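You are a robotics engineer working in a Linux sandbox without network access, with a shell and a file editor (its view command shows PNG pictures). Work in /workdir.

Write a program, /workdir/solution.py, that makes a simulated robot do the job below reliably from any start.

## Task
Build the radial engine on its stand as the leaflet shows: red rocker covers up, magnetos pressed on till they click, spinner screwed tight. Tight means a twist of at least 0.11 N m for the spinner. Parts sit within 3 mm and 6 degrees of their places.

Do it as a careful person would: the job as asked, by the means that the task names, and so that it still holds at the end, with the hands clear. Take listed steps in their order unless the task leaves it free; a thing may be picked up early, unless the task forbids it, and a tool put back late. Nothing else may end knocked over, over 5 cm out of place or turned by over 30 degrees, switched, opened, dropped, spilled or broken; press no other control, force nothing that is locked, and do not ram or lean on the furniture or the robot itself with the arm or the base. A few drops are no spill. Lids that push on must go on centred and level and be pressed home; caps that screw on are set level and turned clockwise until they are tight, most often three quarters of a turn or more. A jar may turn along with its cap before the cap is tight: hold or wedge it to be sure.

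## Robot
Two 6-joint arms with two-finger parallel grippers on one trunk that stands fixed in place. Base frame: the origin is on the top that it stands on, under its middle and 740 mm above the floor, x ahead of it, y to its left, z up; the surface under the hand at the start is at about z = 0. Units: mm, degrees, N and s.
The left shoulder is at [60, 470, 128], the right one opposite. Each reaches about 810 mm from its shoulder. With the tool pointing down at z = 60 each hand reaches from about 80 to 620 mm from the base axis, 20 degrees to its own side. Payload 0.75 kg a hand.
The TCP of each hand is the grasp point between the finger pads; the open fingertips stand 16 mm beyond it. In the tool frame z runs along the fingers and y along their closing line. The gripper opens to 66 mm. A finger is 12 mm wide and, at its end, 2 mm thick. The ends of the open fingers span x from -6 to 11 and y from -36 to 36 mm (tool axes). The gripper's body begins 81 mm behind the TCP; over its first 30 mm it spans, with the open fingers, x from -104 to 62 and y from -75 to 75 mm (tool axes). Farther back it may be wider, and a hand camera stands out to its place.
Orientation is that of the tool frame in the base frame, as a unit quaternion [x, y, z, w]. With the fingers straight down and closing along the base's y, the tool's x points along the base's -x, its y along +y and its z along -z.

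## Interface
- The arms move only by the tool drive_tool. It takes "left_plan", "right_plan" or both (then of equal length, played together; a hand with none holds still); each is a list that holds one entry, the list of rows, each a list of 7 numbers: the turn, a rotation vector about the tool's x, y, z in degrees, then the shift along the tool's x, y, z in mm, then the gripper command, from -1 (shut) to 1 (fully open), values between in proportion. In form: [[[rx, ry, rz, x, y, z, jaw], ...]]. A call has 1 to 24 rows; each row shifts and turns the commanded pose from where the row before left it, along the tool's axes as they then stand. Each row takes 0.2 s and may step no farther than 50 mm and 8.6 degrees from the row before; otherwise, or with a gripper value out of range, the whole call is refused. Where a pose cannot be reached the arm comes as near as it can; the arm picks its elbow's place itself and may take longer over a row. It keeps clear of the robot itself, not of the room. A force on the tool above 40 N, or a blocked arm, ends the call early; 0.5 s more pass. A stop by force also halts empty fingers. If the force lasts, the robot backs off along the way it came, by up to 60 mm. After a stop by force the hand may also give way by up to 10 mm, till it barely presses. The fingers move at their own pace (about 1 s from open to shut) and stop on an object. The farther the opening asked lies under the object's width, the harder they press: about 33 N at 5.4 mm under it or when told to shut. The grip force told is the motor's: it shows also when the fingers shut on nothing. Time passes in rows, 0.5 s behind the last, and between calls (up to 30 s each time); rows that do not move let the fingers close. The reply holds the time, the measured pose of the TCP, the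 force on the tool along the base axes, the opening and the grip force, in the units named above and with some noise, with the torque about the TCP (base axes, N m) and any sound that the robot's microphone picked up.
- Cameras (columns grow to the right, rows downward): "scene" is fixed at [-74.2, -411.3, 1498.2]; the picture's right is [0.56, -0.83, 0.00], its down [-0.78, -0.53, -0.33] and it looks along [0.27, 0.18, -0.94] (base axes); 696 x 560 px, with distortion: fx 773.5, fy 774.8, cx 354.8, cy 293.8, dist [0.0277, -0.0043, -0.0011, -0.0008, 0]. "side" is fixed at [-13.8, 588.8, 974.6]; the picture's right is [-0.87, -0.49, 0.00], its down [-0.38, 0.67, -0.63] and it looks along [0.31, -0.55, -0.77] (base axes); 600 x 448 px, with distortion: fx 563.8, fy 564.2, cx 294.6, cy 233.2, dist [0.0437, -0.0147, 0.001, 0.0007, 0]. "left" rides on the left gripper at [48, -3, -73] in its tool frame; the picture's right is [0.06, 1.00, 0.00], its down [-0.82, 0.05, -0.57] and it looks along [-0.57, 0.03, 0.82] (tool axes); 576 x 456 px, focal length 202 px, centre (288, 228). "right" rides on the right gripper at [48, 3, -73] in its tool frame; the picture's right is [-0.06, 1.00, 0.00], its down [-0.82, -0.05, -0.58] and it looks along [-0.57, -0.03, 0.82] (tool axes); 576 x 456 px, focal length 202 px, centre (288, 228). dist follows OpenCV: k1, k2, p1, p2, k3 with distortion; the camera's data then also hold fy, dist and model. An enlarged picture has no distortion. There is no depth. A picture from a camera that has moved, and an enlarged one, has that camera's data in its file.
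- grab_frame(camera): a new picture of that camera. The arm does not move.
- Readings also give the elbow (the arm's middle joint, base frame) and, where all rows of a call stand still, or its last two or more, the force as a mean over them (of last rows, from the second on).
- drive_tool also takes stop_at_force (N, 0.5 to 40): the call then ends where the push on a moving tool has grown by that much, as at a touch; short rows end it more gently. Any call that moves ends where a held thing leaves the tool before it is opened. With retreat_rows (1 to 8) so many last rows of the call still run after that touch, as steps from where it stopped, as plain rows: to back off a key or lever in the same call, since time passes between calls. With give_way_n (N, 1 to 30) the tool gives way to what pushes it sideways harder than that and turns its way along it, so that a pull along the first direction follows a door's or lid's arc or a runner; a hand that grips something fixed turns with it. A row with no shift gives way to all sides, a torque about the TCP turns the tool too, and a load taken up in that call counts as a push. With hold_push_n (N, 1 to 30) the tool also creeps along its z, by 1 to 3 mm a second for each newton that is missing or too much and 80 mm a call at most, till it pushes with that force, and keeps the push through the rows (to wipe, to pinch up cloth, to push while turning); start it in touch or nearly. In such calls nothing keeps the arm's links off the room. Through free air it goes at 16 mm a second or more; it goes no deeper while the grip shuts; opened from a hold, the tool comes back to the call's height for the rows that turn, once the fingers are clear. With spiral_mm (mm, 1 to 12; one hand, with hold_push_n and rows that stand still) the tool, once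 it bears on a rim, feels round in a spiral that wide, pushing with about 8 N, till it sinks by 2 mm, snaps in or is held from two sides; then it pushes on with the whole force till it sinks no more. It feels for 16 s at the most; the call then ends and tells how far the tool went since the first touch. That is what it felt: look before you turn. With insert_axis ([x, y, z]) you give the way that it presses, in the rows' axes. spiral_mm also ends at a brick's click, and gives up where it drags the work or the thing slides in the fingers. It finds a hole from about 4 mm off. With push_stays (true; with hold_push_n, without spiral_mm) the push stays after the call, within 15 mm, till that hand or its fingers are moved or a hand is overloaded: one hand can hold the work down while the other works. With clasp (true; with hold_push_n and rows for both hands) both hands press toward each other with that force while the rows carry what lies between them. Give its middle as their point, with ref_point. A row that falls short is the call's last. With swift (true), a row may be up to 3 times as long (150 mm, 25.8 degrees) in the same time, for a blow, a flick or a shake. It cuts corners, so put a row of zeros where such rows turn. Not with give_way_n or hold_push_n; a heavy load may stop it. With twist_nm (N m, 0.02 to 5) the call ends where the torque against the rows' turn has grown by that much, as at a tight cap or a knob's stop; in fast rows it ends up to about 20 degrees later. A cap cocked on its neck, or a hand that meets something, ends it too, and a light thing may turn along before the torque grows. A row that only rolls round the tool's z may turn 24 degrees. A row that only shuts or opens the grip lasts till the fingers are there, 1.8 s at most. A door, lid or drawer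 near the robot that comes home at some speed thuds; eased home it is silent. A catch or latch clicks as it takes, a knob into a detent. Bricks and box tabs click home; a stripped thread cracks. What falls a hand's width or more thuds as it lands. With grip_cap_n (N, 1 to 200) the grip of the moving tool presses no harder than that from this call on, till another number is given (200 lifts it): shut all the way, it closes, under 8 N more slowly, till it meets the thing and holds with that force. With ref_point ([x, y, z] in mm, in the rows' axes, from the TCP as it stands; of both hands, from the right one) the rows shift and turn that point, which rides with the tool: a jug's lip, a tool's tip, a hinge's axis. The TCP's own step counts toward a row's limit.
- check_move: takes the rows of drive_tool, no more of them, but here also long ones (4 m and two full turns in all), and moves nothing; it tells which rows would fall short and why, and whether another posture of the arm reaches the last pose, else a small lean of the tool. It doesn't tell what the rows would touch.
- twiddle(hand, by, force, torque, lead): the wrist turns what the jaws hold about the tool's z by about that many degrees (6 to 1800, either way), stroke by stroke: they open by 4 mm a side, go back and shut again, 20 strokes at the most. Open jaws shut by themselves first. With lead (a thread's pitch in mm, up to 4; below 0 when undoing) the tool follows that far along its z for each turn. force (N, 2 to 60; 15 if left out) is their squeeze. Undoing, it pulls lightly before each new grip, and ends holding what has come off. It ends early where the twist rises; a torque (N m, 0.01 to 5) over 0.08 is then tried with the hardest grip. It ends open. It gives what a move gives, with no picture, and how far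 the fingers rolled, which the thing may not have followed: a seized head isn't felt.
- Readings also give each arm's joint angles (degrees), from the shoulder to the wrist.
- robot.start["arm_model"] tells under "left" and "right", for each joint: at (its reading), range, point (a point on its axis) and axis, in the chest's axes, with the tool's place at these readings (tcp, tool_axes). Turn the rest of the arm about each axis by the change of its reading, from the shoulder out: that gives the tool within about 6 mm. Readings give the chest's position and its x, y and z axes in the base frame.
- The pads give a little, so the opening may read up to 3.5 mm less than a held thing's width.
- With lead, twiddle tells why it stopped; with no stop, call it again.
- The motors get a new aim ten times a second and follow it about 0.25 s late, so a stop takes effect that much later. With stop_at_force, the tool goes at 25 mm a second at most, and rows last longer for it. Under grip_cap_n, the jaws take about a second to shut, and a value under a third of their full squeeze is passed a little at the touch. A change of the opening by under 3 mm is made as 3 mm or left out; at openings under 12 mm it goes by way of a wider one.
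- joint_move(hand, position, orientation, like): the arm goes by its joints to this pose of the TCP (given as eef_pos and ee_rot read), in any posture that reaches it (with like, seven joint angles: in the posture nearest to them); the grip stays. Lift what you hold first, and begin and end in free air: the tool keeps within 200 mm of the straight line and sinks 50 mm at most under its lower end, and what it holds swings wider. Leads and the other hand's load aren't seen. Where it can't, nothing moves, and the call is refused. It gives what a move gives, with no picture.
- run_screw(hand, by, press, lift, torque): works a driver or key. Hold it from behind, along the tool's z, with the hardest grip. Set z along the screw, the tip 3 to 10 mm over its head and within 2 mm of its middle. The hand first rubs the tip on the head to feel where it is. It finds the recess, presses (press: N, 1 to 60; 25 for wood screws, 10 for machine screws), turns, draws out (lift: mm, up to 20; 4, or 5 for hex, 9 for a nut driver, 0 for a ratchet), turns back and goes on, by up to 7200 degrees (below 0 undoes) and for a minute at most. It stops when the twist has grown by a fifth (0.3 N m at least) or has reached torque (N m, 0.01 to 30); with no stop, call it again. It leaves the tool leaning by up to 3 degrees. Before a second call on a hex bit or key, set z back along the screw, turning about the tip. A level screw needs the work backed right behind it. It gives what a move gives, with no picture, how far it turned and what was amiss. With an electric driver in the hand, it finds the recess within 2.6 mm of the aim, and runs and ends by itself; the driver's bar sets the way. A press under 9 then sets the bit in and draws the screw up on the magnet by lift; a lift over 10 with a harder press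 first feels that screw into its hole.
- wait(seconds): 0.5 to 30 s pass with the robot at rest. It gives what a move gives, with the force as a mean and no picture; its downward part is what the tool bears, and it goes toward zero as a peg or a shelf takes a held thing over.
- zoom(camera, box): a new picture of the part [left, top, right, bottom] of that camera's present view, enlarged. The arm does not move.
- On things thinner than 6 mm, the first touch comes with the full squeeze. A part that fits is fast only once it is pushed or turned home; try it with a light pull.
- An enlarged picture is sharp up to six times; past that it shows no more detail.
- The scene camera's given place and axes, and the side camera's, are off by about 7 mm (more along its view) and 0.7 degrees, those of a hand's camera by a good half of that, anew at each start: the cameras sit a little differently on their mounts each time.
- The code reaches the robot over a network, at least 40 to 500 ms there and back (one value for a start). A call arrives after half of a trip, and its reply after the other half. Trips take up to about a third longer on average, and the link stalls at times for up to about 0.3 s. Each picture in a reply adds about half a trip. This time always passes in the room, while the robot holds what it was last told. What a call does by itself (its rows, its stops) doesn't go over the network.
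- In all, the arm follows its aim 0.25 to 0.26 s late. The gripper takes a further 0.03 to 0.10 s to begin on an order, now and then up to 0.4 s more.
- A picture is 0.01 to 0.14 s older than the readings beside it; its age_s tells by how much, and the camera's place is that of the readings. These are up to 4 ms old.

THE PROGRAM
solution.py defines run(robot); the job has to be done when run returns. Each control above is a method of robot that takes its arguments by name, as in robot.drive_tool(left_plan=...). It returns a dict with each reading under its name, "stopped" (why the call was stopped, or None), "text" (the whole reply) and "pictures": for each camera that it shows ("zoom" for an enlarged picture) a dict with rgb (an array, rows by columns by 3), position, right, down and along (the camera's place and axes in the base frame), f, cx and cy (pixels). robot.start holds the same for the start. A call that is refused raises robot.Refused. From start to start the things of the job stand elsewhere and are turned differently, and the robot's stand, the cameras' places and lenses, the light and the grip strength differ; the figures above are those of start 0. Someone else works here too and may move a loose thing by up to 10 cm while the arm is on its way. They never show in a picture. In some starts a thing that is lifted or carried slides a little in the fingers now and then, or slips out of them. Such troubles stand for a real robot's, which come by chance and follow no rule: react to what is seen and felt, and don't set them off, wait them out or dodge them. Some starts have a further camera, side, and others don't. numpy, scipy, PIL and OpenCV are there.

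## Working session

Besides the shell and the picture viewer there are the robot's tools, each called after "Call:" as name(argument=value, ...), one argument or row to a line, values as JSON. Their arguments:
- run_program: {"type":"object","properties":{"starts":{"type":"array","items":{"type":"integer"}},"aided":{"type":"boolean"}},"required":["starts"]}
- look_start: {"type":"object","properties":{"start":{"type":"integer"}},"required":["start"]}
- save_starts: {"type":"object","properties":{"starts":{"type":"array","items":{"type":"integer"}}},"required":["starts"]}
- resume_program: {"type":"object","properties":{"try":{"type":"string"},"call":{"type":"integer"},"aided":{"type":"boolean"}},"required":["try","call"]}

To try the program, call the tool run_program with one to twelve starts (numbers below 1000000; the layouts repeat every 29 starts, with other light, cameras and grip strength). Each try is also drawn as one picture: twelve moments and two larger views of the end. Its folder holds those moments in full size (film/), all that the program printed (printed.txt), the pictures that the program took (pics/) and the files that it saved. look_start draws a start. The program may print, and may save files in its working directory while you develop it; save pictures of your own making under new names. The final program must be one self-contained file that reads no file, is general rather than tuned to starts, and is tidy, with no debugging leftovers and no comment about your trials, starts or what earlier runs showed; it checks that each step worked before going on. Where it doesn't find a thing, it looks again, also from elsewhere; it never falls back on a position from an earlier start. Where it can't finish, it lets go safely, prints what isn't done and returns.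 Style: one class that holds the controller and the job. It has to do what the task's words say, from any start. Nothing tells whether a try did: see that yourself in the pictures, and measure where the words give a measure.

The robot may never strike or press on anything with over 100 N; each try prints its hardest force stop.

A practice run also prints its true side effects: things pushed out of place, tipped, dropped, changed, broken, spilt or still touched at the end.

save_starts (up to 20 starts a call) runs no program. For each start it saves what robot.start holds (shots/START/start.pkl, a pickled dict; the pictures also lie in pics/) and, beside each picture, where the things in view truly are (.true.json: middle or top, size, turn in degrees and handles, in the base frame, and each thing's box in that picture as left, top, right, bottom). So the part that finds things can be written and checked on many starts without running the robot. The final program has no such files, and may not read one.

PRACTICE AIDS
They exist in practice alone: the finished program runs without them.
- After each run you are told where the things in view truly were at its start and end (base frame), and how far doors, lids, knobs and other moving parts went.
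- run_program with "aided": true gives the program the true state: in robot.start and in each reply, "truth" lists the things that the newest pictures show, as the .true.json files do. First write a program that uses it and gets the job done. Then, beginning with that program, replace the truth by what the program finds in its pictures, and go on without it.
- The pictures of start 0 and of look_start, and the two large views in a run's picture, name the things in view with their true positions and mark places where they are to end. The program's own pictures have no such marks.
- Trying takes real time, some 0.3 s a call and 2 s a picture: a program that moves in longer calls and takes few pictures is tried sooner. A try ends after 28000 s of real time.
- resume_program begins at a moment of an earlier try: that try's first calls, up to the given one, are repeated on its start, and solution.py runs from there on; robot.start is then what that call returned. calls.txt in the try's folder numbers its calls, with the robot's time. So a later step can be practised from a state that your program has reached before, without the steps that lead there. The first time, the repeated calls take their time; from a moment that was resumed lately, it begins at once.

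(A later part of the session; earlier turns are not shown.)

```bash
cd /workdir && cat src/e_core.py
```

```text
# ---------------------------------------------------------------- the robot and the job

JOINTS = [0, 1, 3, 4, 5, 6]
FRICTION = np.array([0.13, 0.7, 0.4, 0.2, 0.22, 0.15])
SCATTER = np.array([0.05, 0.1, 0.1, 0.1, 0.1, 0.12])
OFFSETS, SAG, MOUNT, WANDER = (slice(k, k + 6) for k in (0, 6, 12, 18))
WANDER_SPREAD = spread(0.35, 0.35, 0.1, 0.1)
NUDGE_SLACK = np.r_[0.3, 0.3, 0.8, np.radians([0.4, 0.4, 0.5])]
HOVER = 55


class EngineBuilder:
    def __init__(self, robot):
        self.robot, self.reply = robot, robot.start
        self.state, self.doubt = np.zeros(0), np.zeros((0, 0))
        self.shapes = {kind: make_shape(entry.solids()) for kind, entry in KINDS.items()}
        self.finger_shapes = [make_shape(finger_solids(side)) for side in (-1, 1)]
        self.open_hand = make_shape([(corners + [0, 33 * side, 0], tone)
                                     for side in (-1, 1) for corners, tone in finger_solids(side)])
        self.right, self.left = self.make_arm("right"), self.make_arm("left")
        self.parts = []
        self.stand = None

    # ------------------------------------------------------------ kinematics

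    def make_arm(self, name):
        model, chest = self.reply["arm_model"][name], np.array(self.reply["chest position"])
        side = 1 if name == "right" else -1
        across, along = np.array([-0.0603 * side, 0.9982, 0]), np.array([-0.5735, -0.0347 * side, 0.8184])
        axes = np.array(model["axis"])[JOINTS]
        arm = Record(name=name, side=side, zero=np.array(model["at"])[JOINTS], limits=np.array(model["range"])[JOINTS],
                     axes=axes / np.linalg.norm(axes, axis=1)[:, None], pivots=np.array(model["point"])[JOINTS] + chest,
                     tool=frame(squared_up(model["tool_axes"]), model["tcp"] + chest),
                     mount=frame(squared_up([across, np.cross(along, across), along]), (47.8, 2.9 * side, -72.3)),
                     lag=np.c_[np.zeros(6), FRICTION], lag_doubt=np.array([np.diag([0.3, 0.25 * f]) ** 2 for f in FRICTION]),
                     opening=66.0, held=None)
        arm.slots = self.new_slots(np.diag(np.r_[[0.7, 1.2, 1.5, 2, 2, 2], [0, 0.8, 0.8, 1, 1, 0], 2.5, 2.5, 4,
                                                 np.radians([0.35] * 3), np.sqrt(WANDER_SPREAD.diagonal())]) ** 2)
        self.read_joints(arm)
        arm.aim, arm.aim_joints, arm.last_look = self.forward(arm, arm.joints)[0], arm.joints, arm.joints
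        return arm

    def forward(self, arm, joints):
        """The tool's pose as it would read at these joint angles, and its Jacobian for each degree."""
        pose, axes, pivots = np.eye(4), np.empty((6, 3)), np.empty((6, 3))
        for k in range(6):
            axes[k], pivots[k] = pose[:3, :3] @ arm.axes[k], moved(pose, arm.pivots[k])
            rotation = cv2.Rodrigues(arm.axes[k] * np.radians(joints[k] - arm.zero[k]))[0]
            pose = pose @ frame(rotation, arm.pivots[k] - rotation @ arm.pivots[k])
        pose = pose @ arm.tool
        return pose, np.radians(np.c_[np.cross(axes, pose[:3, 3] - pivots), axes].T)

    def solve(self, arm, goal, joints, pose_at=None):
        """The joint angles near these that bring the tool to goal, or None."""
        for _ in range(25):
            pose, jacobian = self.forward(arm, joints)
            if pose_at:
                pose = pose_at(arm, joints)
            miss = np.r_[goal[:3, 3] - pose[:3, 3], Rotation.from_matrix(goal[:3, :3] @ pose[:3, :3].T).as_rotvec()]
            step = np.linalg.lstsq(jacobian, miss, rcond=None)[0]
            joints = joints + step * min(1, 20 / (np.abs(step).max() + 1e-9))
            if np.abs(step).max() < 0.003:
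                return joints
        return None

    def read_joints(self, arm):
        pose = frame(Rotation.from_quat(self.reply[arm.name + "_ee_rot"]).as_matrix(), self.reply[arm.name + "_eef_pos"])
        told = np.array(self.reply[arm.name + "_joint angles"])[JOINTS]
        solved = self.solve(arm, pose, told)
        arm.joints = told if solved is None else solved

    def posture(self, arm, goal):
        """Joint angles, elbow up, that truly bring the tool to goal; None if there are none within the limits."""
        wrist = moved(goal, [0, 0, -200]) - arm.pivots[1]
        if np.linalg.norm(wrist) > 597:
            return None
        waist = np.degrees(np.arctan2(wrist[1], wrist[0]))
        seed = np.array([waist, 15, 85, 0, 80, wrapped(waist - heading(goal) + 180)])
        joints = self.solve(arm, goal, seed, self.tool_pose)
        if joints is None:
            return None
        joints[5] = wrapped(joints[5])
        return joints if ((joints > arm.limits[:, 0] + 2) & (joints < arm.limits[:, 1] - 2)).all() else None

    # ------------------------------------------------------------ the filter

    def new_slots(self, covariance):
        slots = len(self.state) + np.arange(len(covariance))
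        self.state = np.r_[self.state, np.zeros(len(covariance))]
        self.doubt = np.pad(self.doubt, (0, len(covariance)))
        self.doubt[np.ix_(slots, slots)] = covariance
        return slots

    def tool_pose(self, arm, joints=None, state=None):
        """Where the tool truly is: the joints have offsets, sag under their load and wander a little."""
        joints = arm.joints if joints is None else joints
        errors = (self.state if state is None else state)[arm.slots]
        load = np.degrees(self.forward(arm, joints)[1][2]) / 500
        return self.forward(arm, joints + errors[OFFSETS] + errors[SAG] * load)[0] @ twist(errors[WANDER])

    def camera_pose(self, arm, state=None):
        state = self.state if state is None else state
        return self.tool_pose(arm, state=state) @ arm.mount @ twist(state[arm.slots][MOUNT])

    def own_pose(self, part, state=None):
        """A part's pose in the axes of what bears it: the room, a tool or the stand."""
        return part.anchor @ twist((self.state if state is None else state)[part.slots])

    def pose(self, part, state=None):
        own = self.own_pose(part, state)
        if part.bearer is None:
            return own
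        return (self.pose(part.bearer, state) if part.bearer is self.stand else self.tool_pose(part.bearer, state=state)) @ own

    def new_part(self, kind, pose, covariance):
        part = Record(kind=kind, traits=KINDS[kind], shape=self.shapes[kind], slots=self.new_slots(covariance), bearer=None, anchor=pose)
        self.parts.append(part)
        return part

    def put(self, part, bearer, pose, covariance):
        """Forgets what was known of a part's place, and starts anew from this."""
        part.bearer, part.anchor = bearer, pose
        self.state[part.slots] = self.doubt[part.slots] = self.doubt[:, part.slots] = 0
        self.doubt[np.ix_(part.slots, part.slots)] = covariance

    def play(self, part, across, along, tilt, spin):
        """A spread for this part. The spin of a smooth round one is of no account."""
        return spread(across, along, tilt, 0.01 if part.traits.round and not part.traits.pitch else spin)

    def loosen(self, part, covariance):
        self.doubt[np.ix_(part.slots, part.slots)] += covariance

    def let_wander(self, arm):
        kept = np.exp(-np.abs(arm.joints - arm.last_look).sum() / 25)
        slots, arm.last_look = arm.slots[WANDER], arm.joints
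        self.state[slots] *= kept
        self.doubt[slots] *= kept
        self.doubt[:, slots] *= kept
        self.doubt[np.ix_(slots, slots)] += (1 - kept ** 2) * WANDER_SPREAD

    def sensitivity(self, seen_at, slots, state):
        """How the twist of the pose seen_at(state) changes with these slots of the state."""
        back, gains = inverse(seen_at(state)), np.zeros((6, len(state)))
        for slot in slots:
            nudged = state.copy()
            nudged[slot] += 1e-4
            gains[:, slot] = untwist(back @ seen_at(nudged)) * 1e4
        return gains

    def absorb(self, seen_at, slots, seen, rest, noise):
        """The iterated Kalman update for one fitted pose."""
        state = self.state
        for _ in range(3):
            gains = self.sensitivity(seen_at, slots, state)
            surprise = rest - untwist(inverse(seen) @ seen_at(state)) + gains @ (state - self.state)
            gain = self.doubt @ gains.T @ np.linalg.inv(gains @ self.doubt @ gains.T + noise)
            state = self.state + gain @ surprise
        doubt = self.doubt - gain @ gains @ self.doubt
        self.state, self.doubt = state, (doubt + doubt.T) / 2

    # ------------------------------------------------------------ looking with a hand's camera

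    def zoom_on(self, arm, points):
        """An enlarged picture of the hand's camera that holds these points of the room."""
        whole = self.robot.start["pictures"][arm.name]
        size = np.array(whole["rgb"].shape[1::-1])
        local = moved(inverse(self.camera_pose(arm)), points)
        pixels = project(whole, local[local[:, 2] > 20]).clip(0, size)
        low, high = np.percentile(pixels, (0.5, 99.5), axis=0)
        half = size / 2 * np.clip(((high - low) / size).max(), 1 / 6, 1)
        centre = np.clip((low + high) / 2, half, size - half)
        box = [int(round(v)) for v in np.r_[centre - half, centre + half]]
        return dict(self.robot.zoom(camera=arm.name, box=box)["pictures"]["zoom"])

    def bodies(self, arm, first):
        view = inverse(self.camera_pose(arm))
        tool, half = view @ self.tool_pose(arm), self.reply[arm.name + "_grip_width"] / 2
        fingers = [(shape, tool @ shift(y=side * half)) for shape, side in zip(self.finger_shapes, (-1, 1))]
        return [(part.shape, view @ self.pose(part)) for part in [first] + [p for p in self.parts if p is not first]] + fingers

    def measure(self, arm, part, picture):
        """Fits a part to a picture, as expected and as if it had been displaced. A match goes into the filter."""
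        def seen_at(state):
            return inverse(self.camera_pose(arm, state)) @ self.pose(part, state)

        slots = np.r_[arm.slots, part.slots, self.stand.slots if part.bearer is self.stand else []].astype(int)
        expected, bodies = seen_at(self.state), self.bodies(arm, part)
        ray = (inverse(expected)[:3, 3] - part.shape.middle) * part.traits.size_doubt
        floor = spread(0.08, 0.08, 0.06, 0.06)
        floor[:3, :3] += np.outer(ray, ray)
        gains = self.sensitivity(seen_at, slots, self.state)
        prior = gains @ self.doubt @ gains.T + floor
        displaced = self.play(part, *((6, 0.3, 0.3, 6) if part.bearer is None else (2, 4, 5, 5)))
        fit, other = fit_shape(picture, bodies, prior), fit_shape(picture, bodies, prior + displaced)
        if fit is None or other is None or max(fit.score, other.score) < part.traits.least_score:
            return False
        if other.score > fit.score + 0.025:
            fit = other
            self.loosen(part, displaced)
        self.absorb(seen_at, slots, expected @ twist(fit.twist), fit.rest, fit.doubt + floor)
        return True

    def look(self, arm, parts, margin=4.0):
        """Measures these parts in one picture. Tells for each whether it was there."""
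        self.let_wander(arm)
        points = np.vstack([moved(self.pose(part), part.shape.points[::8]) for part in parts])
        picture = self.zoom_on(arm, np.vstack([points + margin * way for way in block([-1, 1], [-1, 1], [0])]))
        return [self.measure(arm, part, picture) for part in parts]

    def calibrate_camera(self, arm):
        """Finds how the camera sits on the hand, from the open fingers."""
        def seen_at(state):
            return inverse(arm.mount @ twist(state[arm.slots][MOUNT]))

        tips = moved(self.tool_pose(arm), block([-20, 30], [-55, 55], [-10, 25]))
        picture, slots = self.zoom_on(arm, tips), arm.slots[MOUNT]
        gains = self.sensitivity(seen_at, slots, self.state)
        fit = fit_shape(picture, [(self.open_hand, seen_at(self.state))], gains @ self.doubt @ gains.T)
        if fit and fit.score > 0.3:
            self.absorb(seen_at, slots, seen_at(self.state) @ twist(fit.twist), fit.rest, fit.doubt + spread(0.3, 0.3, 0.2, 0.2))

    # ------------------------------------------------------------ moving

    def take_reply(self, reply):
        self.reply = reply
        for arm in (self.right, self.left):
            self.read_joints(arm)
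        return not reply["stopped"]

    def drive(self, arm, poses, **options):
        """Plays these commanded poses, one a row. False if the call was stopped."""
        rows = []
        for pose in poses:
            step = untwist(inverse(arm.aim) @ pose)
            rows.append([float(v) for v in np.r_[np.degrees(step[3:]), step[:3], arm.opening / 33 - 1]])
            arm.aim = pose
        for first in range(0, len(rows), 24):
            if not self.take_reply(self.robot.drive_tool(**{arm.name + "_plan": [rows[first:first + 24]]}, **options)):
                self.reset_aim(arm)
                return False
        return True

    def reset_aim(self, arm):
        arm.aim, arm.aim_joints = self.forward(arm, arm.joints)[0], arm.joints

    def rows_to(self, arm, start, end, pace):
        """Commanded poses from one set of joint angles to another: straight for the TCP, turning as the joints do."""
        first, last = self.forward(arm, start)[0], self.forward(arm, end)[0]
        way = last[:3, 3] - first[:3, 3]
        samples = [self.forward(arm, start + (end - start) * share)[0] for share in np.linspace(0, 1, 9)]
        steps = np.degrees([untwist(inverse(a) @ b)[3:] for a, b in zip(samples, samples[1:])])
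        count = int(np.ceil(max(np.linalg.norm(way) / pace, np.linalg.norm(steps, axis=1).max() * 8 / 7.5, 1)))
        return [frame(self.forward(arm, start + (end - start) * share)[0][:3, :3], first[:3, 3] + way * share)
                for share in np.arange(1, count + 1) / count]

    def move_joints(self, arm, targets, pace, free):
        """Moves through these joint angles, leading each joint by what its load and its friction hold back."""
        poses, joints = [], arm.joints
        for target in targets:
            ways = np.sign(target - joints) * (np.abs(target - joints) > 0.02)
            aimed = target + arm.lag[:, 0] + ways * arm.lag[:, 1]
            poses += self.rows_to(arm, arm.aim_joints, aimed, pace)
            joints, arm.aim_joints = target, aimed
        start = arm.joints
        if not self.drive(arm, poses):
            raise Bump(self.reply["stopped"])
        travel = np.abs(arm.joints - start)[:5].sum()
        arm.lag_doubt += np.outer(SCATTER, [0.5, 0.12])[:, None] ** 2 * np.eye(2) * (0.5 + travel / 2)
        for k in np.nonzero(ways)[0] if free else []:
            row = np.array([1, ways[k]])
            gain = arm.lag_doubt[k] @ row / (row @ arm.lag_doubt[k] @ row + SCATTER[k] ** 2)
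            arm.lag[k] += gain * np.clip(joints[k] - arm.joints[k], -0.8, 0.8)
            arm.lag_doubt[k] -= np.outer(gain, row @ arm.lag_doubt[k])
        arm.lag[:, 1] = arm.lag[:, 1].clip(0.3 * FRICTION, 2.5 * FRICTION)

    def go(self, arm, *goals, pace=30.0, free=True):
        """Moves the tool through these true poses. Through free air, that also shows how its joints lag."""
        targets = [arm.joints]
        for goal in goals:
            near = np.abs(untwist(inverse(self.tool_pose(arm, targets[-1])) @ goal) / [60, 60, 60, 0.2, 0.2, 0.2]).max() < 1
            targets.append(self.solve(arm, goal, targets[-1], self.tool_pose) if near else self.posture(arm, goal))
            if targets[-1] is None:
                raise Stuck("a pose is out of reach")
        self.move_joints(arm, targets[1:], pace, free)

    def miss(self, arm, goal, point):
        """The shift that a point riding with the tool lacks of where goal would have it, and the turn that is lacking."""
        pose = self.tool_pose(arm)
        return np.r_[moved(goal, point) - moved(pose, point), Rotation.from_matrix(goal[:3, :3] @ pose[:3, :3].T).as_rotvec()]

    def nudge(self, arm, goal, point, free=True):
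        """A short step toward goal, in which a joint rests if moving it would add more scatter than it is worth."""
        pose, jacobian = self.forward(arm, arm.joints)
        jacobian[:3] += np.cross(jacobian[3:].T, pose[:3, :3] @ point).T
        gains, miss, best = jacobian / NUDGE_SLACK[:, None], self.miss(arm, goal, point) / NUDGE_SLACK, (np.inf, 0)
        for moving in itertools.product((1, 0), repeat=6):
            step = np.linalg.lstsq(gains * moving, miss, rcond=1e-9)[0] * moving
            rows = np.c_[np.ones(6), np.sign(step)]
            scatter = (np.einsum("ka,kab,kb->k", rows, arm.lag_doubt, rows) + SCATTER ** 2 / 2) * moving
            cost = ((gains @ step - miss) ** 2).sum() + 0.5 * scatter @ (gains ** 2).sum(0)
            if cost < best[0] and any(moving):
                best = cost, step
        self.move_joints(arm, [arm.joints + best[1]], 8, free)

    def settle(self, arm, goal, within, point=PAD):
        """Nudges the tool till the point is within so many mm of its place."""
        for _ in range(8):
            miss = self.miss(arm, goal, point)
            if np.linalg.norm(miss[:3]) < within and np.degrees(np.linalg.norm(miss[3:])) < within:
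                break
            self.nudge(arm, goal, point)

    def set_jaws(self, arm, opening):
        """Lets the arm rest where it is, then works the fingers."""
        self.move_joints(arm, [arm.joints], 20, False)
        arm.opening = float(np.clip(opening, 0, 66))
        self.drive(arm, [arm.aim])
```

```bash
cd /workdir && cat src/f_plan.py src/g_job.py harness.py solution.py
```

```text
    # ------------------------------------------------------------ choosing a hold

    def obstacles(self, place, without):
        points = np.vstack([moved(self.pose(part), part.shape.cloud) for part in self.parts if part is not without])
        return points[np.hypot(*(points[:, :2] - place[:2, 3]).T) < 230]

    def hand_cost(self, tool, solids, points):
        """Grows as the hand comes near other parts or stands out beyond the place of work; infinite where it would hit."""
        local, gap = moved(inverse(tool), points), 12.0
        for corners, faces in solids:
            near = local[((local > corners.min(0) - gap) & (local < corners.max(0) + gap)).all(1)]
            if len(near):
                gap = min(gap, (near @ faces[:, :3].T + faces[:, 3]).max(1).min())
        corners = moved(tool, np.vstack([corners for corners, _ in solids]))
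        beyond = np.maximum(corners[:, :2] - self.area[1], self.area[0] - corners[:, :2]).max(0).clip(0)
        return np.inf if gap < 0.5 else 5 / (gap + 0.5) + ((beyond / 50) ** 2).sum()

    def reaches(self, arm, tool, headroom):
        return all(self.posture(arm, shift(z=height) @ tool) is not None for height in (0, headroom))

    def best_spin(self, arm, place, grip, spins, solids, points, headroom):
        """The cost and the angle of the best way to turn a hold about the upright axis of a place."""
        tools = {spin: place @ turn("z", spin) @ grip for spin in spins}
        for cost, spin in sorted((self.hand_cost(tool, solids, points), spin) for spin, tool in tools.items()):
            if cost < np.inf and self.reaches(arm, tools[spin], headroom):
                return cost, spin
        return np.inf, 0

    def plan(self, arm, part, seat):
        """The best hold to take a part with and bring it to its seat, or None."""
        here, there, best = self.pose(part), self.seat_pose(seat), None
        ends = [(place, spins, [(c, ConvexHull(c).equations) for c in hand_solids(min(66, part.traits.width + spare))],
                 self.obstacles(place, part), headroom)
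                for place, spins, spare, headroom in ((here, ROUND if part.traits.round else [0], 14, HOVER),
                                                      (there, [0] if seat.keyed else ROUND, 7, seat.gates[0].top + 16))]
        for grip, cost in part.traits.holds:
            (taking, spin), (setting, seat_spin) = (self.best_spin(arm, end[0], grip, *end[1:]) for end in ends)
            if cost + taking + setting < (best.cost if best else np.inf):
                best = Record(cost=cost + taking + setting, grip=turn("z", spin) @ grip, spin=seat_spin - spin)
        return best

    def seat_pose(self, seat):
        return seat.pose if seat.base is None else self.pose(seat.base) @ seat.pose

    # ------------------------------------------------------------ travelling

    def hang(self, arm, tool):
        """How far the fingers, or what they hold, reach below the TCP."""
        points = moved(self.own_pose(arm.held), arm.held.shape.corners) if arm.held else np.zeros((0, 3))
        return -(np.vstack([points, block([-6, 11], [-36, 36], [16])]) @ tool[2, :3]).min()

    def aloft(self, arm, tool, level):
        """A pose over this one that clears the level; drawn toward the shoulder where the arm needs that."""
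        raised = shift(z=max(0, level + self.hang(arm, tool) - tool[2, 3])) @ tool
        inward = np.r_[arm.pivots[0][:2] - tool[:2, 3], 0]
        for distance in range(0, 200, 15):
            pose = shift(*inward / np.linalg.norm(inward) * distance) @ raised
            if self.posture(arm, pose) is not None:
                return pose
        raise Stuck("a way is out of reach")

    def travel(self, arm, goal):
        """Takes the tool to goal, over the engine if that is near the way."""
        start = self.tool_pose(arm)
        way = np.linspace(start[:2, 3], goal[:2, 3], 30) - self.pose(self.stand)[:2, 3]
        level = 175 if np.hypot(*way.T).min() < 230 else 60
        self.go(arm, self.aloft(arm, start, level), self.aloft(arm, goal, level), goal)


    # ------------------------------------------------------------ taking and setting

    def pick(self, arm, part, grip):
        arm.opening = min(66, part.traits.width + 14)
        self.travel(arm, shift(z=HOVER) @ self.pose(part) @ grip)
        if not self.look(arm, [part], 12)[0]:
            raise Stuck("not seen")
        self.go(arm, shift(z=22) @ self.pose(part) @ grip, pace=15)
        self.look(arm, [part])
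        self.go(arm, shift(z=3) @ self.pose(part) @ grip, pace=10)
        self.settle(arm, self.pose(part) @ grip, 1.0)
        print("at part", self.miss(arm, self.pose(part) @ grip, PAD)[:3])
        self.set_jaws(arm, 0)
        print("width", self.reply[arm.name + "_grip_width"], self.reply[arm.name + "_finger_force"])
        self.put(part, arm, inverse(self.tool_pose(arm)) @ self.pose(part), self.play(part, 1, 0.7, 1.5, 2))
        arm.held = part
        self.go(arm, shift(z=25) @ self.tool_pose(arm), pace=10)
        self.look(arm, [part])
        print("in hand", np.round(untwist(inverse(self.own_pose(part)) @ inverse(grip)) * [1, 1, 1, 57.3, 57.3, 57.3], 2))

    def over_seat(self, part, seat, offset):
        """The tool's pose that has the held part this far from its seat, in the seat's axes."""
        return self.seat_pose(seat) @ shift(*offset) @ inverse(self.own_pose(part))

    def offset(self, part, seat):
        return moved(inverse(self.seat_pose(seat)) @ self.pose(part), seat.point) - seat.point

    def guide(self, arm, part, seat, offset, free=False):
        self.nudge(arm, self.over_seat(part, seat, offset), moved(self.own_pose(part), seat.point), free)
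        self.tell(arm, part, seat, "  to %s" % np.round(offset, 1))

    def survey(self, arm, part, seat):
        self.loosen(part, self.play(part, 0.3, 0.3, 0.5, 0.5))
        self.loosen(self.stand, spread(0.3, 0.01, 0.01, 0.2))
        self.look(arm, [part])
        self.look(arm, [self.stand] if seat.base is self.stand else [seat.base, self.stand])

    def line_up(self, arm, part, seat, gate, aside):
        """Comes down to just over a gate, in line with it."""
        for _ in range(14):
            offset = self.offset(part, seat)
            if offset[2] < gate.top + 3 and np.hypot(*(offset[:2] - aside)) < 0.5:
                break
            self.guide(arm, part, seat, np.r_[aside, max(offset[2] - 2.5, gate.top + 2)], free=True)

    def sink(self, arm, part, seat, height, stride, aside=None):
        """Lowers the part to a height, giving way sideways unless a place is given. False where it is blocked."""
        aim = self.offset(part, seat)[2]
        while True:
            offset = self.offset(part, seat)
            if offset[2] < height:
                return True
            if aim < offset[2] - 4:
                return False
            aim = max(height - 2, offset[2] - stride) if aim > offset[2] - 1.5 else aim - 1.5
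            aim = min(aim, offset[2] - 1.5)
            self.guide(arm, part, seat, np.r_[offset[:2].clip(-0.6, 0.6) if aside is None else aside, aim])

    def insert(self, arm, part, seat):
        first = seat.gates[0]
        self.travel(arm, self.over_seat(part, seat, (*first.aside, first.top + 16)))
        for attempt in range(6):
            self.go(arm, self.over_seat(part, seat, (*first.aside, first.top + 8)), pace=5)
            self.survey(arm, part, seat)
            self.line_up(arm, part, seat, first, first.aside)
            if all((gate is first or self.sink(arm, part, seat, gate.top + 4, 7))
                   and self.sink(arm, part, seat, gate.passed, 2.5, gate.aside) for gate in seat.gates):
                break
            print("BLOCKED")
            self.go(arm, shift(z=first.top + 12 - self.offset(part, seat)[2]) @ self.tool_pose(arm), pace=5, free=False)
        else:
            raise Stuck("does not go on")
        if not (self.sink(arm, part, seat, 4, 7) and self.sink(arm, part, seat, 0.5, 2.5)):
            print("NOT HOME")

    def release(self, arm, part, seat):
        self.set_jaws(arm, part.traits.width + 7)
        arm.held = None
        self.put(part, self.stand, inverse(self.pose(self.stand)) @ self.seat_pose(seat), self.play(part, 0.5, 1, 1, 2))
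        self.go(arm, shift(z=20) @ self.tool_pose(arm), pace=8, free=False)
        self.loosen(self.stand, spread(0.5, 0.01, 0.01, 0.3))
        self.look(arm, [self.stand])
        self.look(arm, [part])
        self.tell(arm, part, seat, "left")

    def fit(self, part, seat):
        arm = self.right
        plan = self.plan(arm, part, seat)
        if plan is None:
            raise Stuck("no hold")
        tool = self.pose(part) @ plan.grip
        print(part.kind, "cost %.1f" % plan.cost, "tool z", tool[:3, 2].round(2), "yaw %.0f" % wrapped(heading(tool) + 180), "spin", plan.spin)
        seat = Record(**{**vars(seat), "pose": seat.pose @ turn("z", plan.spin)})
        self.pick(arm, part, plan.grip)
        self.insert(arm, part, seat)
        self.release(arm, part, seat)

    def steps(self):
        def gate(top, depth=3.0, aside=(0, 0)):
            return Record(top=top, passed=top - depth, aside=aside)

        def seat(base, pose, *gates, keyed=False, point=(0, 0, 0)):
            return Record(base=base, pose=pose, gates=gates, keyed=keyed, point=np.array(point))

        stand, cover = self.stand, [p for p in self.parts if p.kind == "cover"][0]
        return ([("ring", seat(stand, shift(z=34.2), gate(7))), ("drum", seat(stand, shift(z=46), gate(104)))]
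                + [("cylinder", seat(stand, turn("z", a) @ shift(58, 0, 48), gate(20, 1.3, (1.4, 0)), gate(15.8, 3.5, (-0.6, 0)),
                                     keyed=True, point=(-22, 0, 6))) for a in NOTCHES]
                + [("cover", seat(stand, shift(z=WALL_TOP), gate(80), gate(15, aside=None), keyed=True))]
                + [("magneto", seat(stand, turn("z", a) @ shift(DOWEL_RADIUS, 0, 82), gate(11))) for a in DOWELS]
                + [("planet", seat(cover, turn("z", a) @ shift(PIN_RADIUS, 0, 19.2), gate(12))) for a in PINS]
                + [("sun", seat(stand, shift(z=89), gate(61), gate(12, aside=None))), ("nose", seat(stand, shift(z=89), gate(61))),
                   ("propeller", seat(stand, shift(z=121), gate(29))), ("spinner", seat(stand, shift(z=137), gate(13)))])
"""Development wrapper: logs every fit, draws overlays."""
import sys,pickle,time,json,os
sys.path.insert(0,'/workdir')
import numpy as np,cv2
import engine as E
from engine import *
np.set_printoptions(precision=2,suppress=True,linewidth=220)
def d6(x): return np.r_[x[:3],np.degrees(x[3:])]
def overlay(pic,bodies,gain=1.6):
    im=np.clip(255*(pic['rgb']/255.)**(1/gain),0,255).astype(np.uint8).copy()
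    w=visible_edges(pic,bodies,3);u=projected_edges(pic,*bodies[0],w)[0]
    for x,y in np.round(u).astype(int): im[y,x]=(0,255,0)
    return im
NAMES={'engine stand':'stand','exhaust ring':'ring','cam drum':'drum','engine cylinder':'cylinder','front crankcase':'cover','planet gear':'planet','sun gear':'sun','nose case':'nose'}
def truth_parts(things):
    out=[]
    for t in things:
        k=NAMES.get(t['name'])
        if not k: continue
        T=shift(t['centre'][0],t['centre'][1],t['foot_top_z'][0])@turn('z',t['yaw'])
        if k=='cover': T=T@shift(y=2)
        if k=='cylinder': T=T@shift(x=-1)
        out.append((k,T))
        if k=='ring': out+=[('magneto',T@shift(128,0)),('magneto',T@shift(128,-48)),('spinner',T@shift(73,130))]
        if k=='nose': out.append(('propeller',T@shift(-72,-100)@turn('z',90)))
    return out
class Logged(EngineBuilder):
    def __init__(s,robot):
        s.n=0;s.t0=time.time();os.makedirs('fits',exist_ok=True);s.ctx=None
        real=E.fit_shape
        def spy(pic,bodies,prior):
            t=time.process_time();fit=real(pic,bodies,prior);arm,part=s.ctx or (None,None);kind=part.kind if part else 'hand'
            where='' if part is None or part.bearer is None else 'fitted' if part.bearer is s.stand else 'held'
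            names={id(v):k for k,v in s.shapes.items()};names.update({id(s.finger_shapes[0]):'f0',id(s.finger_shapes[1]):'f1',id(s.open_hand):'hand'})
            ok,jpg=cv2.imencode('.png',pic['rgb'])
            rec=dict(pic={k:v for k,v in pic.items() if k in('f','cx','cy')},png=jpg,bodies=[(names[id(a)],b) for a,b in bodies],prior=prior,fit=fit and vars(fit),kind=kind,where=where,
                     arm=arm and arm.name,joints=arm and arm.joints,camera=arm and s.camera_pose(arm),index=part and [p is part for p in s.parts].index(True),t=s.reply['t'])
            pickle.dump(rec,open(f'fits/{s.n:03d}.pkl','wb'))
            if fit: print(f'  [{s.n}] t={s.reply["t"]} {kind} {where} score {fit.score:.2f} n{fit.count} tw',d6(fit.twist),'sd',d6(np.sqrt(prior.diagonal())).round(1),f'{time.process_time()-t:.1f}s')
            else: print(f'  [{s.n}] {kind} {where} not in view')
            s.n+=1;return fit
        E.fit_shape=spy
        super().__init__(robot)
    def measure(s,arm,part,pic):
        s.ctx=arm,part;r=super().measure(arm,part,pic);s.ctx=None;return r
    def move_joints(s,arm,targets,pace,free):
        q0=arm.joints;lag=arm.lag.copy();super().move_joints(arm,targets,pace,free)
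        with open('moves.pkl','ab') as f: pickle.dump(dict(arm=arm.name,q0=q0,q=arm.joints,aim=arm.aim_joints,target=targets[-1],J=s.forward(arm,arm.joints)[1],F=s.reply[arm.name+'_ft_force'],T=s.reply[arm.name+'_wrist_torque'],pace=pace,free=free,t=s.reply['t'],lag=lag,caller=sys._getframe(1).f_code.co_name,held=arm.held and arm.held.kind),f)
    def tell(s,arm,part,seat,word):
        print(word,d6(untwist(inverse(s.seat_pose(seat))@s.pose(part))),s.reply[arm.name+'_ft_force'],s.reply[arm.name+'_grip_width'],s.reply['t'])
    def from_truth(s):
        for k,T in truth_parts(s.robot.start['truth']):
            p=s.new_part(k,T,spread(4,.3,.2,3 if k in('stand','cylinder','cover','propeller') else 7 if k in('planet','sun') else .01))
            if k=='stand': s.stand=p
    def of(s,k): return [p for p in s.parts if p.kind==k]
_shapes={}
def load(path):
    if not _shapes:
        _shapes.update({k:make_shape(v.solids()) for k,v in KINDS.items()});_shapes.update(f0=make_shape(finger_solids(-1)),f1=make_shape(finger_solids(1)),hand=make_shape([(c+[0,33*s,0],t) for s in(-1,1) for c,t in finger_solids(s)]))
    r=pickle.load(open(path,'rb'));r['pic']['rgb']=cv2.imdecode(r['png'],1);r['B']=[(_shapes[k],T) for k,T in r['bodies']];return r

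class Counted:
    """robot proxy that counts calls"""
    def __init__(s,robot,start=None,n=0): s.r=robot;s.start=start or robot.start;s.n=n;s.Refused=robot.Refused
    def __getattr__(s,name):
        f=getattr(s.r,name)
        def call(*a,**k):
            s.n+=1;r=f(*a,**k)
            if r.get('stopped'): print('   STOPPED',s.n,name,r['stopped'])
            for line in r['text'].split('\n'):
                if 'sound' in line.lower() or 'heard' in line.lower(): print('   SOUND',s.n,line)
            return r
        return call
def save(b,name):
    d={k:v for k,v in vars(b).items() if k not in('robot','shapes','finger_shapes','open_hand','ctx')}
    keep=[(p,p.shape,p.traits) for p in b.parts]
    for p in b.parts: p.shape=p.traits=None
    pickle.dump((d,b.robot.start,b.robot.n),open(f'cp_{name}.pkl','wb'))
    for p,a,c in keep: p.shape,p.traits=a,c
    print('== checkpoint',name,'call',b.robot.n,'t',b.reply['t'],'real %.0f'%(time.time()-b.t0))
def restore(robot,path):
    import glob
    d,start,n=pickle.load(open(glob.glob('/workdir/runs/'+path)[0],'rb'));b=Logged(Counted(robot,start,n));vars(b).update(d);b.t0=time.time()
    for p in b.parts: p.shape,p.traits=b.shapes[p.kind],KINDS[p.kind]
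    return b
def aided_start(robot):
    b=Logged(Counted(robot));b.from_truth();R=b.right;L=b.left
    xy=np.array([b.pose(p)[:2,3] for p in b.parts]);b.area=xy.min(0)-20,xy.max(0)+20
    b.calibrate_camera(R);b.calibrate_camera(L)
    b.go(L,shift(300,380,260)@DOWN)
    for yaw,tilt,h in ((0,0,45),(70,0,30),(-40,15,25)):
        g=shift(*b.pose(b.stand)[:2,3],150+h)@turn('z',yaw)@turn('y',-tilt)@DOWN
        if yaw==0: b.go(R,shift(z=max(0,215-b.tool_pose(R)[2,3]))@b.tool_pose(R),shift(z=20)@g)
        b.go(R,g);b.go(R,g);b.look(R,[b.stand],12)
    save(b,'start');return b
def do_steps(b,which):
    steps=b.steps()
    for i in which:
        k,seat=steps[i];loose=[p for p in b.of(k) if p.bearer is None]
        part=min(loose,key=lambda p:np.linalg.norm(b.pose(p)[:2,3]-b.right.pivots[0][:2]))
        b.fit(part,seat);save(b,str(i))
import sys; sys.path.insert(0,'/workdir')
from harness import *
def run(robot):
    b=aided_start(robot)
    do_steps(b,range(10))
```

```bash
cd /workdir && cat src/b_shapes.py src/c_vision.py
```

```text
# ---------------------------------------------------------------- shapes
# A shape is a list of convex solids, each (corners, tone). Solids of different tone show an edge
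# where they meet. PLAIN solids hide what lies behind them, but their own edges are not used.

PLAIN, BORE = -1, 9
SEVENTH = 360 / 7
NOTCHES = [90 + k * SEVENTH for k in range(7)]
DOWELS = [-90 - SEVENTH, -90 + SEVENTH]
PINS = [90, 210, 330]
DOWEL_RADIUS, PIN_RADIUS = 39.0, 17.8
SHAFT_TOP, DOWEL_TOP, WALL_TOP, MAT_TOP = 150.0, 93.0, 70.0, 8.0


def lathe(profile, x=0.0, sides=32):
    angles = np.arange(sides) * 2 * np.pi / sides
    return np.array([[x + r * np.cos(a), r * np.sin(a), z] for r, z in profile for a in angles])


def block(xs, ys, zs):
    return np.array([[x, y, z] for x in xs for y in ys for z in zs], float)


def bevelled(xs, ys, zs, bevel):
    spans = np.array([xs, ys, zs], float)
    return np.vstack([block(*(spans + np.outer(1 - kept, [bevel, -bevel]))) for kept in np.eye(3)])


def spun(corners, degrees):
    return moved(turn("z", degrees), corners)


def bore(radius, top, x=0.0):
    return lathe([(radius, top - 0.5), (radius, top + 0.02)], x)


def toothed(root, tip, teeth, height):
    tooth = np.vstack([block([root - 0.2], [-1.05, 1.05], [0, height]), block([tip], [-0.42, 0.42], [0, height])])
    return [(lathe([(root, 0), (root, height)]), 0)] + [(spun(tooth, k * 360 / teeth), 0) for k in range(teeth)]


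def stand_solids():
    half = np.tan(np.pi / 7)
    solids = [(lathe([(62, 0), (62, 12.2), (58, 16.2)], sides=64), 0), (lathe([(24, 16.2), (24, 40.6)]), PLAIN),
              (np.vstack([spun(block([38], [38 * half], [40.6, 46]), a) for a in NOTCHES]), 1),
              (lathe([(4.97, 46), (4.97, 136)]), 2), (lathe([(4.9, 136), (4.9, 148)]), PLAIN),
              (lathe([(4.1, 148), (4.1, SHAFT_TOP)]), 3)]
    for a in NOTCHES:
        sill = [[x, side * x * half, z] for x in (33, 38) for side in (-1, 1) for z in (46, 54)]
        solids.append((spun(sill, a), 1))
        for side in (-1, 1):
            cheek = [[x, side * y, z] for x in (33, 38)
                     for y, z in ((8.25, 54), (x * half, 54), (x * half, WALL_TOP), (9.75, WALL_TOP), (8.25, 68.3))]
            solids.append((spun(cheek, a), 1))
    for a in DOWELS:
        solids.append((spun(lathe([(2.55, WALL_TOP), (2.55, 90.6), (1.2, DOWEL_TOP)], DOWEL_RADIUS, 16), a), 3))
    for a in (45, 135, 225, 315):
        solids.append((spun(block([22, 77.8], [-4.6, 4.6], [25.6, 34.2]), a), 0))
        for back, face, brow in ((54, 58.3, 56.3), (77.8, 73.6, 75.6)):
            lug = [[x, y, z] for y in (-4.6, 4.6)
                   for x, z in ((back, 34.2), (face, 34.2), (face, 41.1), (brow, 43.9), (back, 43.9))]
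            solids.append((spun(lug, a), 0))
    return solids


def ring_solids():
    section = lathe([(7, 0)], 66, 16)[:, [0, 2, 1]] + [0, 0, 7]
    return [(np.vstack([spun(section, a), spun(section, a + 7.5)]), 0) for a in np.arange(0, 360, 7.5)]


def drum_solids():
    return [(lathe([(22, 0.9), (22, 7), (20, 9)], sides=48), 0), (lathe([(11, 9), (11, 22), (10, 23)]), 0),
            (bore(5.35, 23), BORE)]


def cylinder_solids():
    """Its x runs from the foot to the head along the barrel, and is the radius on the engine less 58 mm."""
    def barrel(profile):
        return lathe(profile, sides=24)[:, [2, 0, 1]]

    solids = [(block([29.9, 32.8], [-10.9, 10.9], [-7.8, 7.7]), 0), (block([32.8, 38.4], [-7.9, 7.9], [-7.8, 7.7]), 0),
              (bevelled([38.4, 41.4], [-12.45, 12.45], [-12, 12], 0.8), 0),
              (barrel([(13.5, 41.4), (13.5, 65.6)]), PLAIN), (barrel([(14, 65.6), (14, 78), (7, 84.4)]), PLAIN)]
    rocker = bevelled([72.8, 88.8], [3, 12], [5.9, 16.9], 2)
    rod = np.vstack([barrel([(1.3, 41.4)]) + [0, 4.3, 13.3], barrel([(1.3, 73)]) + [0, 7.6, 14.5]])
    for side in (-1, 1):
        solids += [(rocker * [1, side, 1], 1), (rod * [1, side, 1], PLAIN)]
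    return [(corners + [-58, 0, 14], tone) for corners, tone in solids]


def cover_solids():
    corners = [spun(block([41.45], [0], [0, 8.2]), -90 + k * SEVENTH) for k in (0, 2, 3, 4, 5)]
    plate = np.vstack(corners + [spun(block([34.1], [-10.9, 10.9], [0, 8.2]), a) for a in DOWELS])
    ear = np.vstack([lathe([(9.05, 8.2), (9.05, 12)], DOWEL_RADIUS, 12), block([22], [-9.05, 9.05], [8.2, 12])])
    solids = [(plate, 0), (lathe([(29, 8.2), (29, 18.3), (28.5, 19.2)], sides=48), 0), (bore(5.3, 19.2), BORE)]
    for a in PINS:
        solids.append((spun(lathe([(2.58, 19.2), (2.58, 28.7), (1.2, 31)], PIN_RADIUS, 16), a), 1))
    for a in DOWELS:
        solids += [(spun(ear, a), 0), (spun(bore(2.72, 12, DOWEL_RADIUS), a), BORE)]
    return solids + [(spun(lathe([(1.77, 8.2), (1.77, 10)], 34, 6), a), 1) for a in NOTCHES]


def magneto_solids():
    return [(lathe([(8, 0), (8, 16)]), 0), (lathe([(7, 16), (7, 20)]), PLAIN), (lathe([(8, 20), (8, 30), (5, 33)]), 0)]


def planet_solids():
    return toothed(7.0, 8.05, 16, 12) + [(bore(2.7, 12), BORE)]


def sun_solids():
    return toothed(8.5, 9.52, 19, 12) + [(lathe([(8.03, 12), (8.03, 22)]), 0), (bore(5.3, 22), BORE)]


def nose_solids():
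    return [(lathe([(29, 0), (29, 12), (26.55, 18.2), (16, 32)], sides=48), 0), (bore(5.32, 32), BORE)]


def propeller_solids():
    blade = np.vstack([block([14], [-5, 5], [3, 13]), block([55], [-12, 12], [2, 14]), block([110], [-3, 3], [6, 10])])
    return [(lathe([(15, 1), (15, 15), (14, 16)]), 0), (bore(5.35, 16), BORE), (blade, PLAIN), (spun(blade, 180), PLAIN)]


def spinner_solids():
    return [(lathe([(15, 1.5), (15, 12.7), (14.45, 17), (13.2, 22), (10.35, 27), (6.3, 31), (2.5, 33.4), (0.2, 34)]), 0)]


def finger_solids(side):
    """One finger in the tool's axes, with its tip's inner face at y = 0."""
    def bar(outline):
        return np.array([[x, side * y, z] for x, z in outline for y in ((16 - z) * 0.103, 2.3 + (16 - z) * 0.398)])

    base = np.vstack([bar([(-18.9, -32), (18.5, -32)]), block([-20, 30], [5 * side, 30 * side], [-44, -58])])
    return [(bar([(-1.05, 16), (8.8, 16), (12.5, -2.3), (-7.85, -2.3)]), 0),
            (bar([(2.7, -2.3), (12.5, -2.3), (18.5, -32), (8.5, -32)]), 0),
            (bar([(2.7, -2.3), (-7.85, -2.3), (-18.9, -32), (-10.6, -32)]), 0), (base, PLAIN)]


def make_shape(solids, pitch=0.5):
    """The faces of each solid, and points along its edges with the normals of the two faces that meet there."""
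    faces, edges, cloud = [], [], []
    for index, (corners, tone) in enumerate(solids):
        hull = ConvexHull(corners)
        faces.append(hull.equations[np.unique(hull.equations.round(4), axis=0, return_index=True)[1]])
        cloud.append(np.linspace(corners[hull.simplices], corners[hull.simplices[:, [1, 2, 0]]], 30).reshape(-1, 3))
        for face, (corner, neighbours) in enumerate(zip(hull.simplices, hull.neighbors)):
            for k, other in enumerate(neighbours):
                first, second = hull.equations[face, :3], hull.equations[other, :3]
                if tone != PLAIN and other > face and first @ second < 0.99995:
                    edges.append(np.r_[corners[corner[k - 1]], corners[corner[k - 2]], first, second, index])
    edges = np.array(edges)
    lengths = np.linalg.norm(edges[:, 3:6] - edges[:, :3], axis=1)
    counts = np.maximum(1, np.round(lengths / pitch)).astype(int)
    share = np.concatenate([(np.arange(n) + 0.5) / n for n in counts])[:, None]
    edges, lengths = np.repeat(edges, counts, axis=0), np.repeat(lengths, counts)[:, None]
    centres = np.array([(corners.min(0) + corners.max(0)) / 2 for corners, _ in solids])
    points = edges[:, :3] * (1 - share) + edges[:, 3:6] * share
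    cloud = np.vstack(cloud)
    cloud = cloud[np.unique(np.round(cloud / 3) @ [1, 1e3, 1e6], return_index=True)[1]]
    return Record(solids=solids, faces=faces, cloud=cloud, centres=centres, corners=np.vstack([corners for corners, _ in solids]),
                  radii=np.array([np.linalg.norm(s[0] - c, axis=1).max() for s, c in zip(solids, centres)]),
                  points=points, ways=(edges[:, 3:6] - edges[:, :3]) / lengths, first=edges[:, 6:9],
                  second=edges[:, 9:12], owner=edges[:, 12].astype(int), middle=(points.min(0) + points.max(0)) / 2,
                  sharp=(edges[:, 6:9] * edges[:, 9:12]).sum(1) < np.cos(np.radians(28)))


# ---------------------------------------------------------------- fitting a shape to a picture
# "bodies" is a list of (shape, pose in the camera's axes).

def project(picture, points):
    return points[..., :2] / points[..., 2:] * picture["f"] + [picture["cx"] - 0.5, picture["cy"] - 0.5]


def rays_through(picture, pixels):
    rays = np.c_[(pixels - [picture["cx"] - 0.5, picture["cy"] - 0.5]) / picture["f"], np.ones(len(pixels))]
    return rays / np.linalg.norm(rays, axis=1)[:, None]


def cast(bodies, rays):
    """What each ray meets first: its distance, the normal and tone there, and the indices of body and solid."""
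    hit = Record(far=np.full(len(rays), 1e6), normal=np.zeros((len(rays), 3)), label=np.full((len(rays), 3), -9))
    for body, (shape, pose) in enumerate(bodies):
        eye, local = inverse(pose)[:3, 3], rays @ pose[:3, :3]
        towards = shape.centres - eye
        reach = towards @ local.T
        near = ((towards ** 2).sum(1) - shape.radii ** 2)[:, None] < reach * np.abs(reach)
        near[(towards ** 2).sum(1) < shape.radii ** 2] = True
        for solid in np.nonzero(near.any(1))[0]:
            which, faces = np.nonzero(near[solid])[0], shape.faces[solid]
            slope = local[which] @ faces[:, :3].T + 1e-12
            crossing = -(faces[:, :3] @ eye + faces[:, 3]) / slope
            entries = np.where(slope < 0, crossing, -1e9)
            entry, leave = entries.max(1), np.where(slope > 0, crossing, 1e9).min(1)
            met = (entry < leave) & (entry > 0) & (entry < hit.far[which])
            hit.far[which[met]] = entry[met]
            hit.normal[which[met]] = faces[entries[met].argmax(1), :3] @ pose[:3, :3].T
            hit.label[which[met]] = shape.solids[solid][1], body, solid
    return hit


def projected_edges(picture, shape, pose, which):
    """Pixels and unit normals of some edge points, and how far a unit step along each edge goes in the picture."""
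    points = moved(pose, shape.points[which])
    pixels = project(picture, points)
    along = (project(picture, points + 0.01 * shape.ways[which] @ pose[:3, :3].T) - pixels) * 100
    size = np.linalg.norm(along, axis=1) + 1e-9
    return pixels, along[:, ::-1] * [-1, 1] / size[:, None], size * points[:, 2] / picture["f"]


def visible_edges(picture, bodies, pitch=4):
    """Indices of the first body's edge points that should show as edges, about one in each pitch of pixels."""
    shape, pose = bodies[0]
    view = inverse(pose)[:3, 3] - shape.points
    first, second = (view * shape.first).sum(1) > 0, (view * shape.second).sum(1) > 0
    which = np.nonzero(((first != second) | (shape.sharp & first)) & (moved(pose, shape.points)[:, 2] > 20))[0]
    pixels, normals, size = projected_edges(picture, shape, pose, which)
    inside = (pixels > 4).all(1) & (pixels < np.array(picture["rgb"].shape[1::-1]) - 5).all(1) & (size > 0.2)
    which, pixels, normals = which[inside], pixels[inside], normals[inside]
    hit = cast(bodies, rays_through(picture, np.vstack([pixels + 1.2 * normals, pixels - 1.2 * normals])))
    far, normal, label = (a.reshape(2, len(which), *a.shape[1:]) for a in (hit.far, hit.normal, hit.label))
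    distance = np.linalg.norm(view[which], axis=1)
    slack = 0.5 + 7 * distance / picture["f"]
    differ = (label[0, :, 0] != label[1, :, 0]) | ((normal[0] * normal[1]).sum(1) < 0.9) | (np.ptp(far, axis=0) > 3 * slack)
    own = (label[..., 1] == 0) & (label[..., 2] == shape.owner[which])
    shows = differ & own.any(0) & (own | (far > distance - slack)).all(0)
    cells = np.c_[pixels // pitch, np.round(np.arctan2(normals[:, 1], normals[:, 0]) % np.pi / 0.8)]
    return which[shows][np.unique(cells[shows], axis=0, return_index=True)[1]]


def edge_maps(picture):
    """The smoothed logarithm of a picture, its grain, and at half size a map of edges for each of 8 directions."""
    if "edges" not in picture:
        image = cv2.GaussianBlur(np.log(picture["rgb"].astype(np.float32) + 25), (0, 0), 1.0)
        small = cv2.resize(image, None, fx=0.5, fy=0.5, interpolation=cv2.INTER_AREA)
        gx, gy = cv2.Sobel(small, cv2.CV_32F, 1, 0) / 16, cv2.Sobel(small, cv2.CV_32F, 0, 1) / 16
        grain = max(0.006, 3 * float(np.median(np.sqrt((gx * gx + gy * gy).sum(2)))))
        power = np.array([np.linalg.norm(gx * np.cos(a) + gy * np.sin(a), axis=2) for a in np.arange(8) * np.pi / 8])
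        crosswise = np.roll(power, 4, axis=0)
        directed = ((power - crosswise) / (power + crosswise + 2 * grain)).astype(np.float32)
        picture["edges"] = Record(image=image, grain=grain, directed=directed)
    return picture["edges"]


def edge_candidates(picture, pixels, normals, reach):
    """Offsets and weights of the four strongest edges along each normal."""
    maps, steps = edge_maps(picture), np.arange(-reach - 2, reach + 3)
    lines, profile = pixels[:, None] + steps[None, :, None] * normals[:, None], 0
    for aside in range(-2, 3):
        at = (lines + aside * (normals[:, ::-1] * [1, -1])[:, None]).astype(np.float32)
        profile = profile + cv2.remap(maps.image, at[..., 0], at[..., 1], cv2.INTER_LINEAR, borderMode=cv2.BORDER_REPLICATE)
    slope = np.linalg.norm(profile[:, 2:] - profile[:, :-2], axis=2) / 10
    peaks = np.where((slope[:, 1:-1] >= slope[:, :-2]) & (slope[:, 1:-1] > slope[:, 2:]), slope[:, 1:-1], 0)
    best, rows = np.argsort(-peaks, axis=1)[:, :4], np.arange(len(pixels))[:, None]
    before, top, after = slope[rows, best], slope[rows, best + 1], slope[rows, best + 2]
    offsets = best - reach + np.clip((before - after) / (2 * (before - 2 * top + after) - 1e-9), -0.5, 0.5)
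    strength = peaks[rows, best]
    return offsets, strength ** 2 / (strength ** 2 + (1.5 * maps.grain) ** 2) * np.sqrt(np.minimum(strength, 0.1) / 0.03)


def pixel_gains(picture, shape, pose, which, directions):
    """How far edge points move along these directions of the picture for each component of the body's twist."""
    points = moved(pose, shape.points[which])
    gains = np.c_[directions, -(directions * points[:, :2]).sum(1) / points[:, 2]] * picture["f"] / points[:, 2:]
    gains = gains @ pose[:3, :3]
    return np.c_[gains, np.cross(shape.points[which], gains)]


def direction_bins(normals):
    return np.round(np.arctan2(normals[:, 1], normals[:, 0]) * 8 / np.pi).astype(int) % 8


def match_score(picture, shape, pose, which):
    pixels, normals, _ = projected_edges(picture, shape, pose, which)
    directed = edge_maps(picture).directed
    x, y = np.round((pixels - 0.5) / 2).astype(int).clip(0, np.array(directed.shape[:0:-1]) - 1).T
    return float(directed[direction_bins(normals), y, x].mean())


def coarse_guesses(picture, shape, pose, which, prior, count=3):
    """Twists worth refining: poses drawn from the prior, each slid over the picture to where it matches best."""
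    rng = np.random.default_rng(0)
    which = rng.permutation(which)[:160]
    gains = np.vstack([pixel_gains(picture, shape, pose, which, np.tile(way, (len(which), 1))) for way in np.eye(2)])
    centre_gain = gains.reshape(2, -1, 6).mean(1)
    centre_spread = centre_gain @ prior @ centre_gain.T + np.eye(2)
    reach = int(np.clip(1.6 * np.sqrt(centre_spread.diagonal().max()), 3, 90))
    pad = 2 * reach + 2
    directed = np.pad([cv2.GaussianBlur(m, (0, 0), 1.0) for m in edge_maps(picture).directed], ((0, 0), (pad, pad), (pad, pad)))
    slides = 2.0 * np.stack(np.meshgrid(*[np.arange(-reach, reach + 1)] * 2), -1)
    slide_cost = 0.004 * ((slides @ np.linalg.inv(centre_spread)) * slides).sum(2)
    recentre = prior @ centre_gain.T @ np.linalg.inv(centre_spread)
    root, weight = np.linalg.cholesky(prior), np.linalg.inv(prior)
    found, around = [], np.zeros(6)
    for scale, draws in ((0.0, 1), (1.2, 70), (0.6, 35), (0.3, 25)):
        for _ in range(draws):
            step = scale * root @ rng.standard_normal(6)
            guess = around + step - recentre @ centre_gain @ step
            pixels, normals, _ = projected_edges(picture, shape, pose @ twist(guess), which)
            corner = np.round((pixels - centre_gain @ guess - 0.5) / 2).astype(int) + pad - reach
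            corner = corner.clip(0, np.array(directed.shape[:0:-1]) - 2 * reach - 1)
            total = sum(directed[k, y:y + 2 * reach + 1, x:x + 2 * reach + 1] for k, (x, y) in zip(direction_bins(normals), corner))
            total = total / len(which) - slide_cost
            best = np.unravel_index(total.argmax(), total.shape)
            guess = guess + recentre @ (slides[best] - centre_gain @ guess)
            found.append((total[best] + slide_cost[best] - 0.004 * guess @ weight @ guess, guess))
        found.sort(key=lambda entry: -entry[0])
        around = found[0][1]
    guesses = []
    for _, guess in found:
        if len(guesses) < count and all(np.std(gains @ (guess - other)) > 3 or np.abs(centre_gain @ (guess - other)).max() > 6
                                        for other in guesses):
            guesses.append(guess)
    return guesses


def refine(picture, shape, pose, which, prior, guess, widths):
    """Draws the edges onto the picture's. Returns the twist, and what the picture alone would add to it, how surely."""
    weight = np.linalg.inv(prior)
    for width in widths:
        now = pose @ twist(guess)
        pixels, normals, _ = projected_edges(picture, shape, now, which)
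        offsets, strengths = edge_candidates(picture, pixels, normals, int(2.5 * width + 3))
        gains, step = pixel_gains(picture, shape, now, which, normals), np.zeros(6)
        for _ in range(5):
            votes = strengths * np.exp(-0.5 * ((offsets - (gains @ step)[:, None]) / width) ** 2)
            total = votes.sum(1)
            trust = total / (total + 0.15) / width ** 2 / max(3, len(which) / 150)
            information = gains.T @ (gains * trust[:, None])
            pull = gains.T @ (trust * (votes * offsets).sum(1) / (total + 1e-12))
            step = np.linalg.solve(information + weight, pull - weight @ guess)
        guess = untwist(twist(guess) @ twist(step))
    doubt = np.linalg.inv(information + 1e-4 * weight)
    return Record(twist=guess, rest=doubt @ (pull - information @ step), doubt=doubt)


def fit_shape(picture, bodies, prior):
    """Fits the first body, whose twist has the covariance prior. None if too little of it is in view."""
    (shape, pose), best = bodies[0], None
    which = visible_edges(picture, bodies)
    if len(which) < 25:
        return None
    for guess in coarse_guesses(picture, shape, pose, which, prior):
        fit = refine(picture, shape, pose, which, prior, guess, (4, 3, 2))
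        fit.merit = match_score(picture, shape, pose @ twist(fit.twist), which) - 0.004 * fit.twist @ np.linalg.solve(prior, fit.twist)
        if best is None or fit.merit > best.merit:
            best = fit
    which = visible_edges(picture, [(shape, pose @ twist(best.twist))] + bodies[1:])
    if len(which) < 25:
        return None
    fit = refine(picture, shape, pose, which, prior, best.twist, (2, 1.5, 1, 1))
    fit.score, fit.count = match_score(picture, shape, pose @ twist(fit.twist), which), len(which)
    return fit
```

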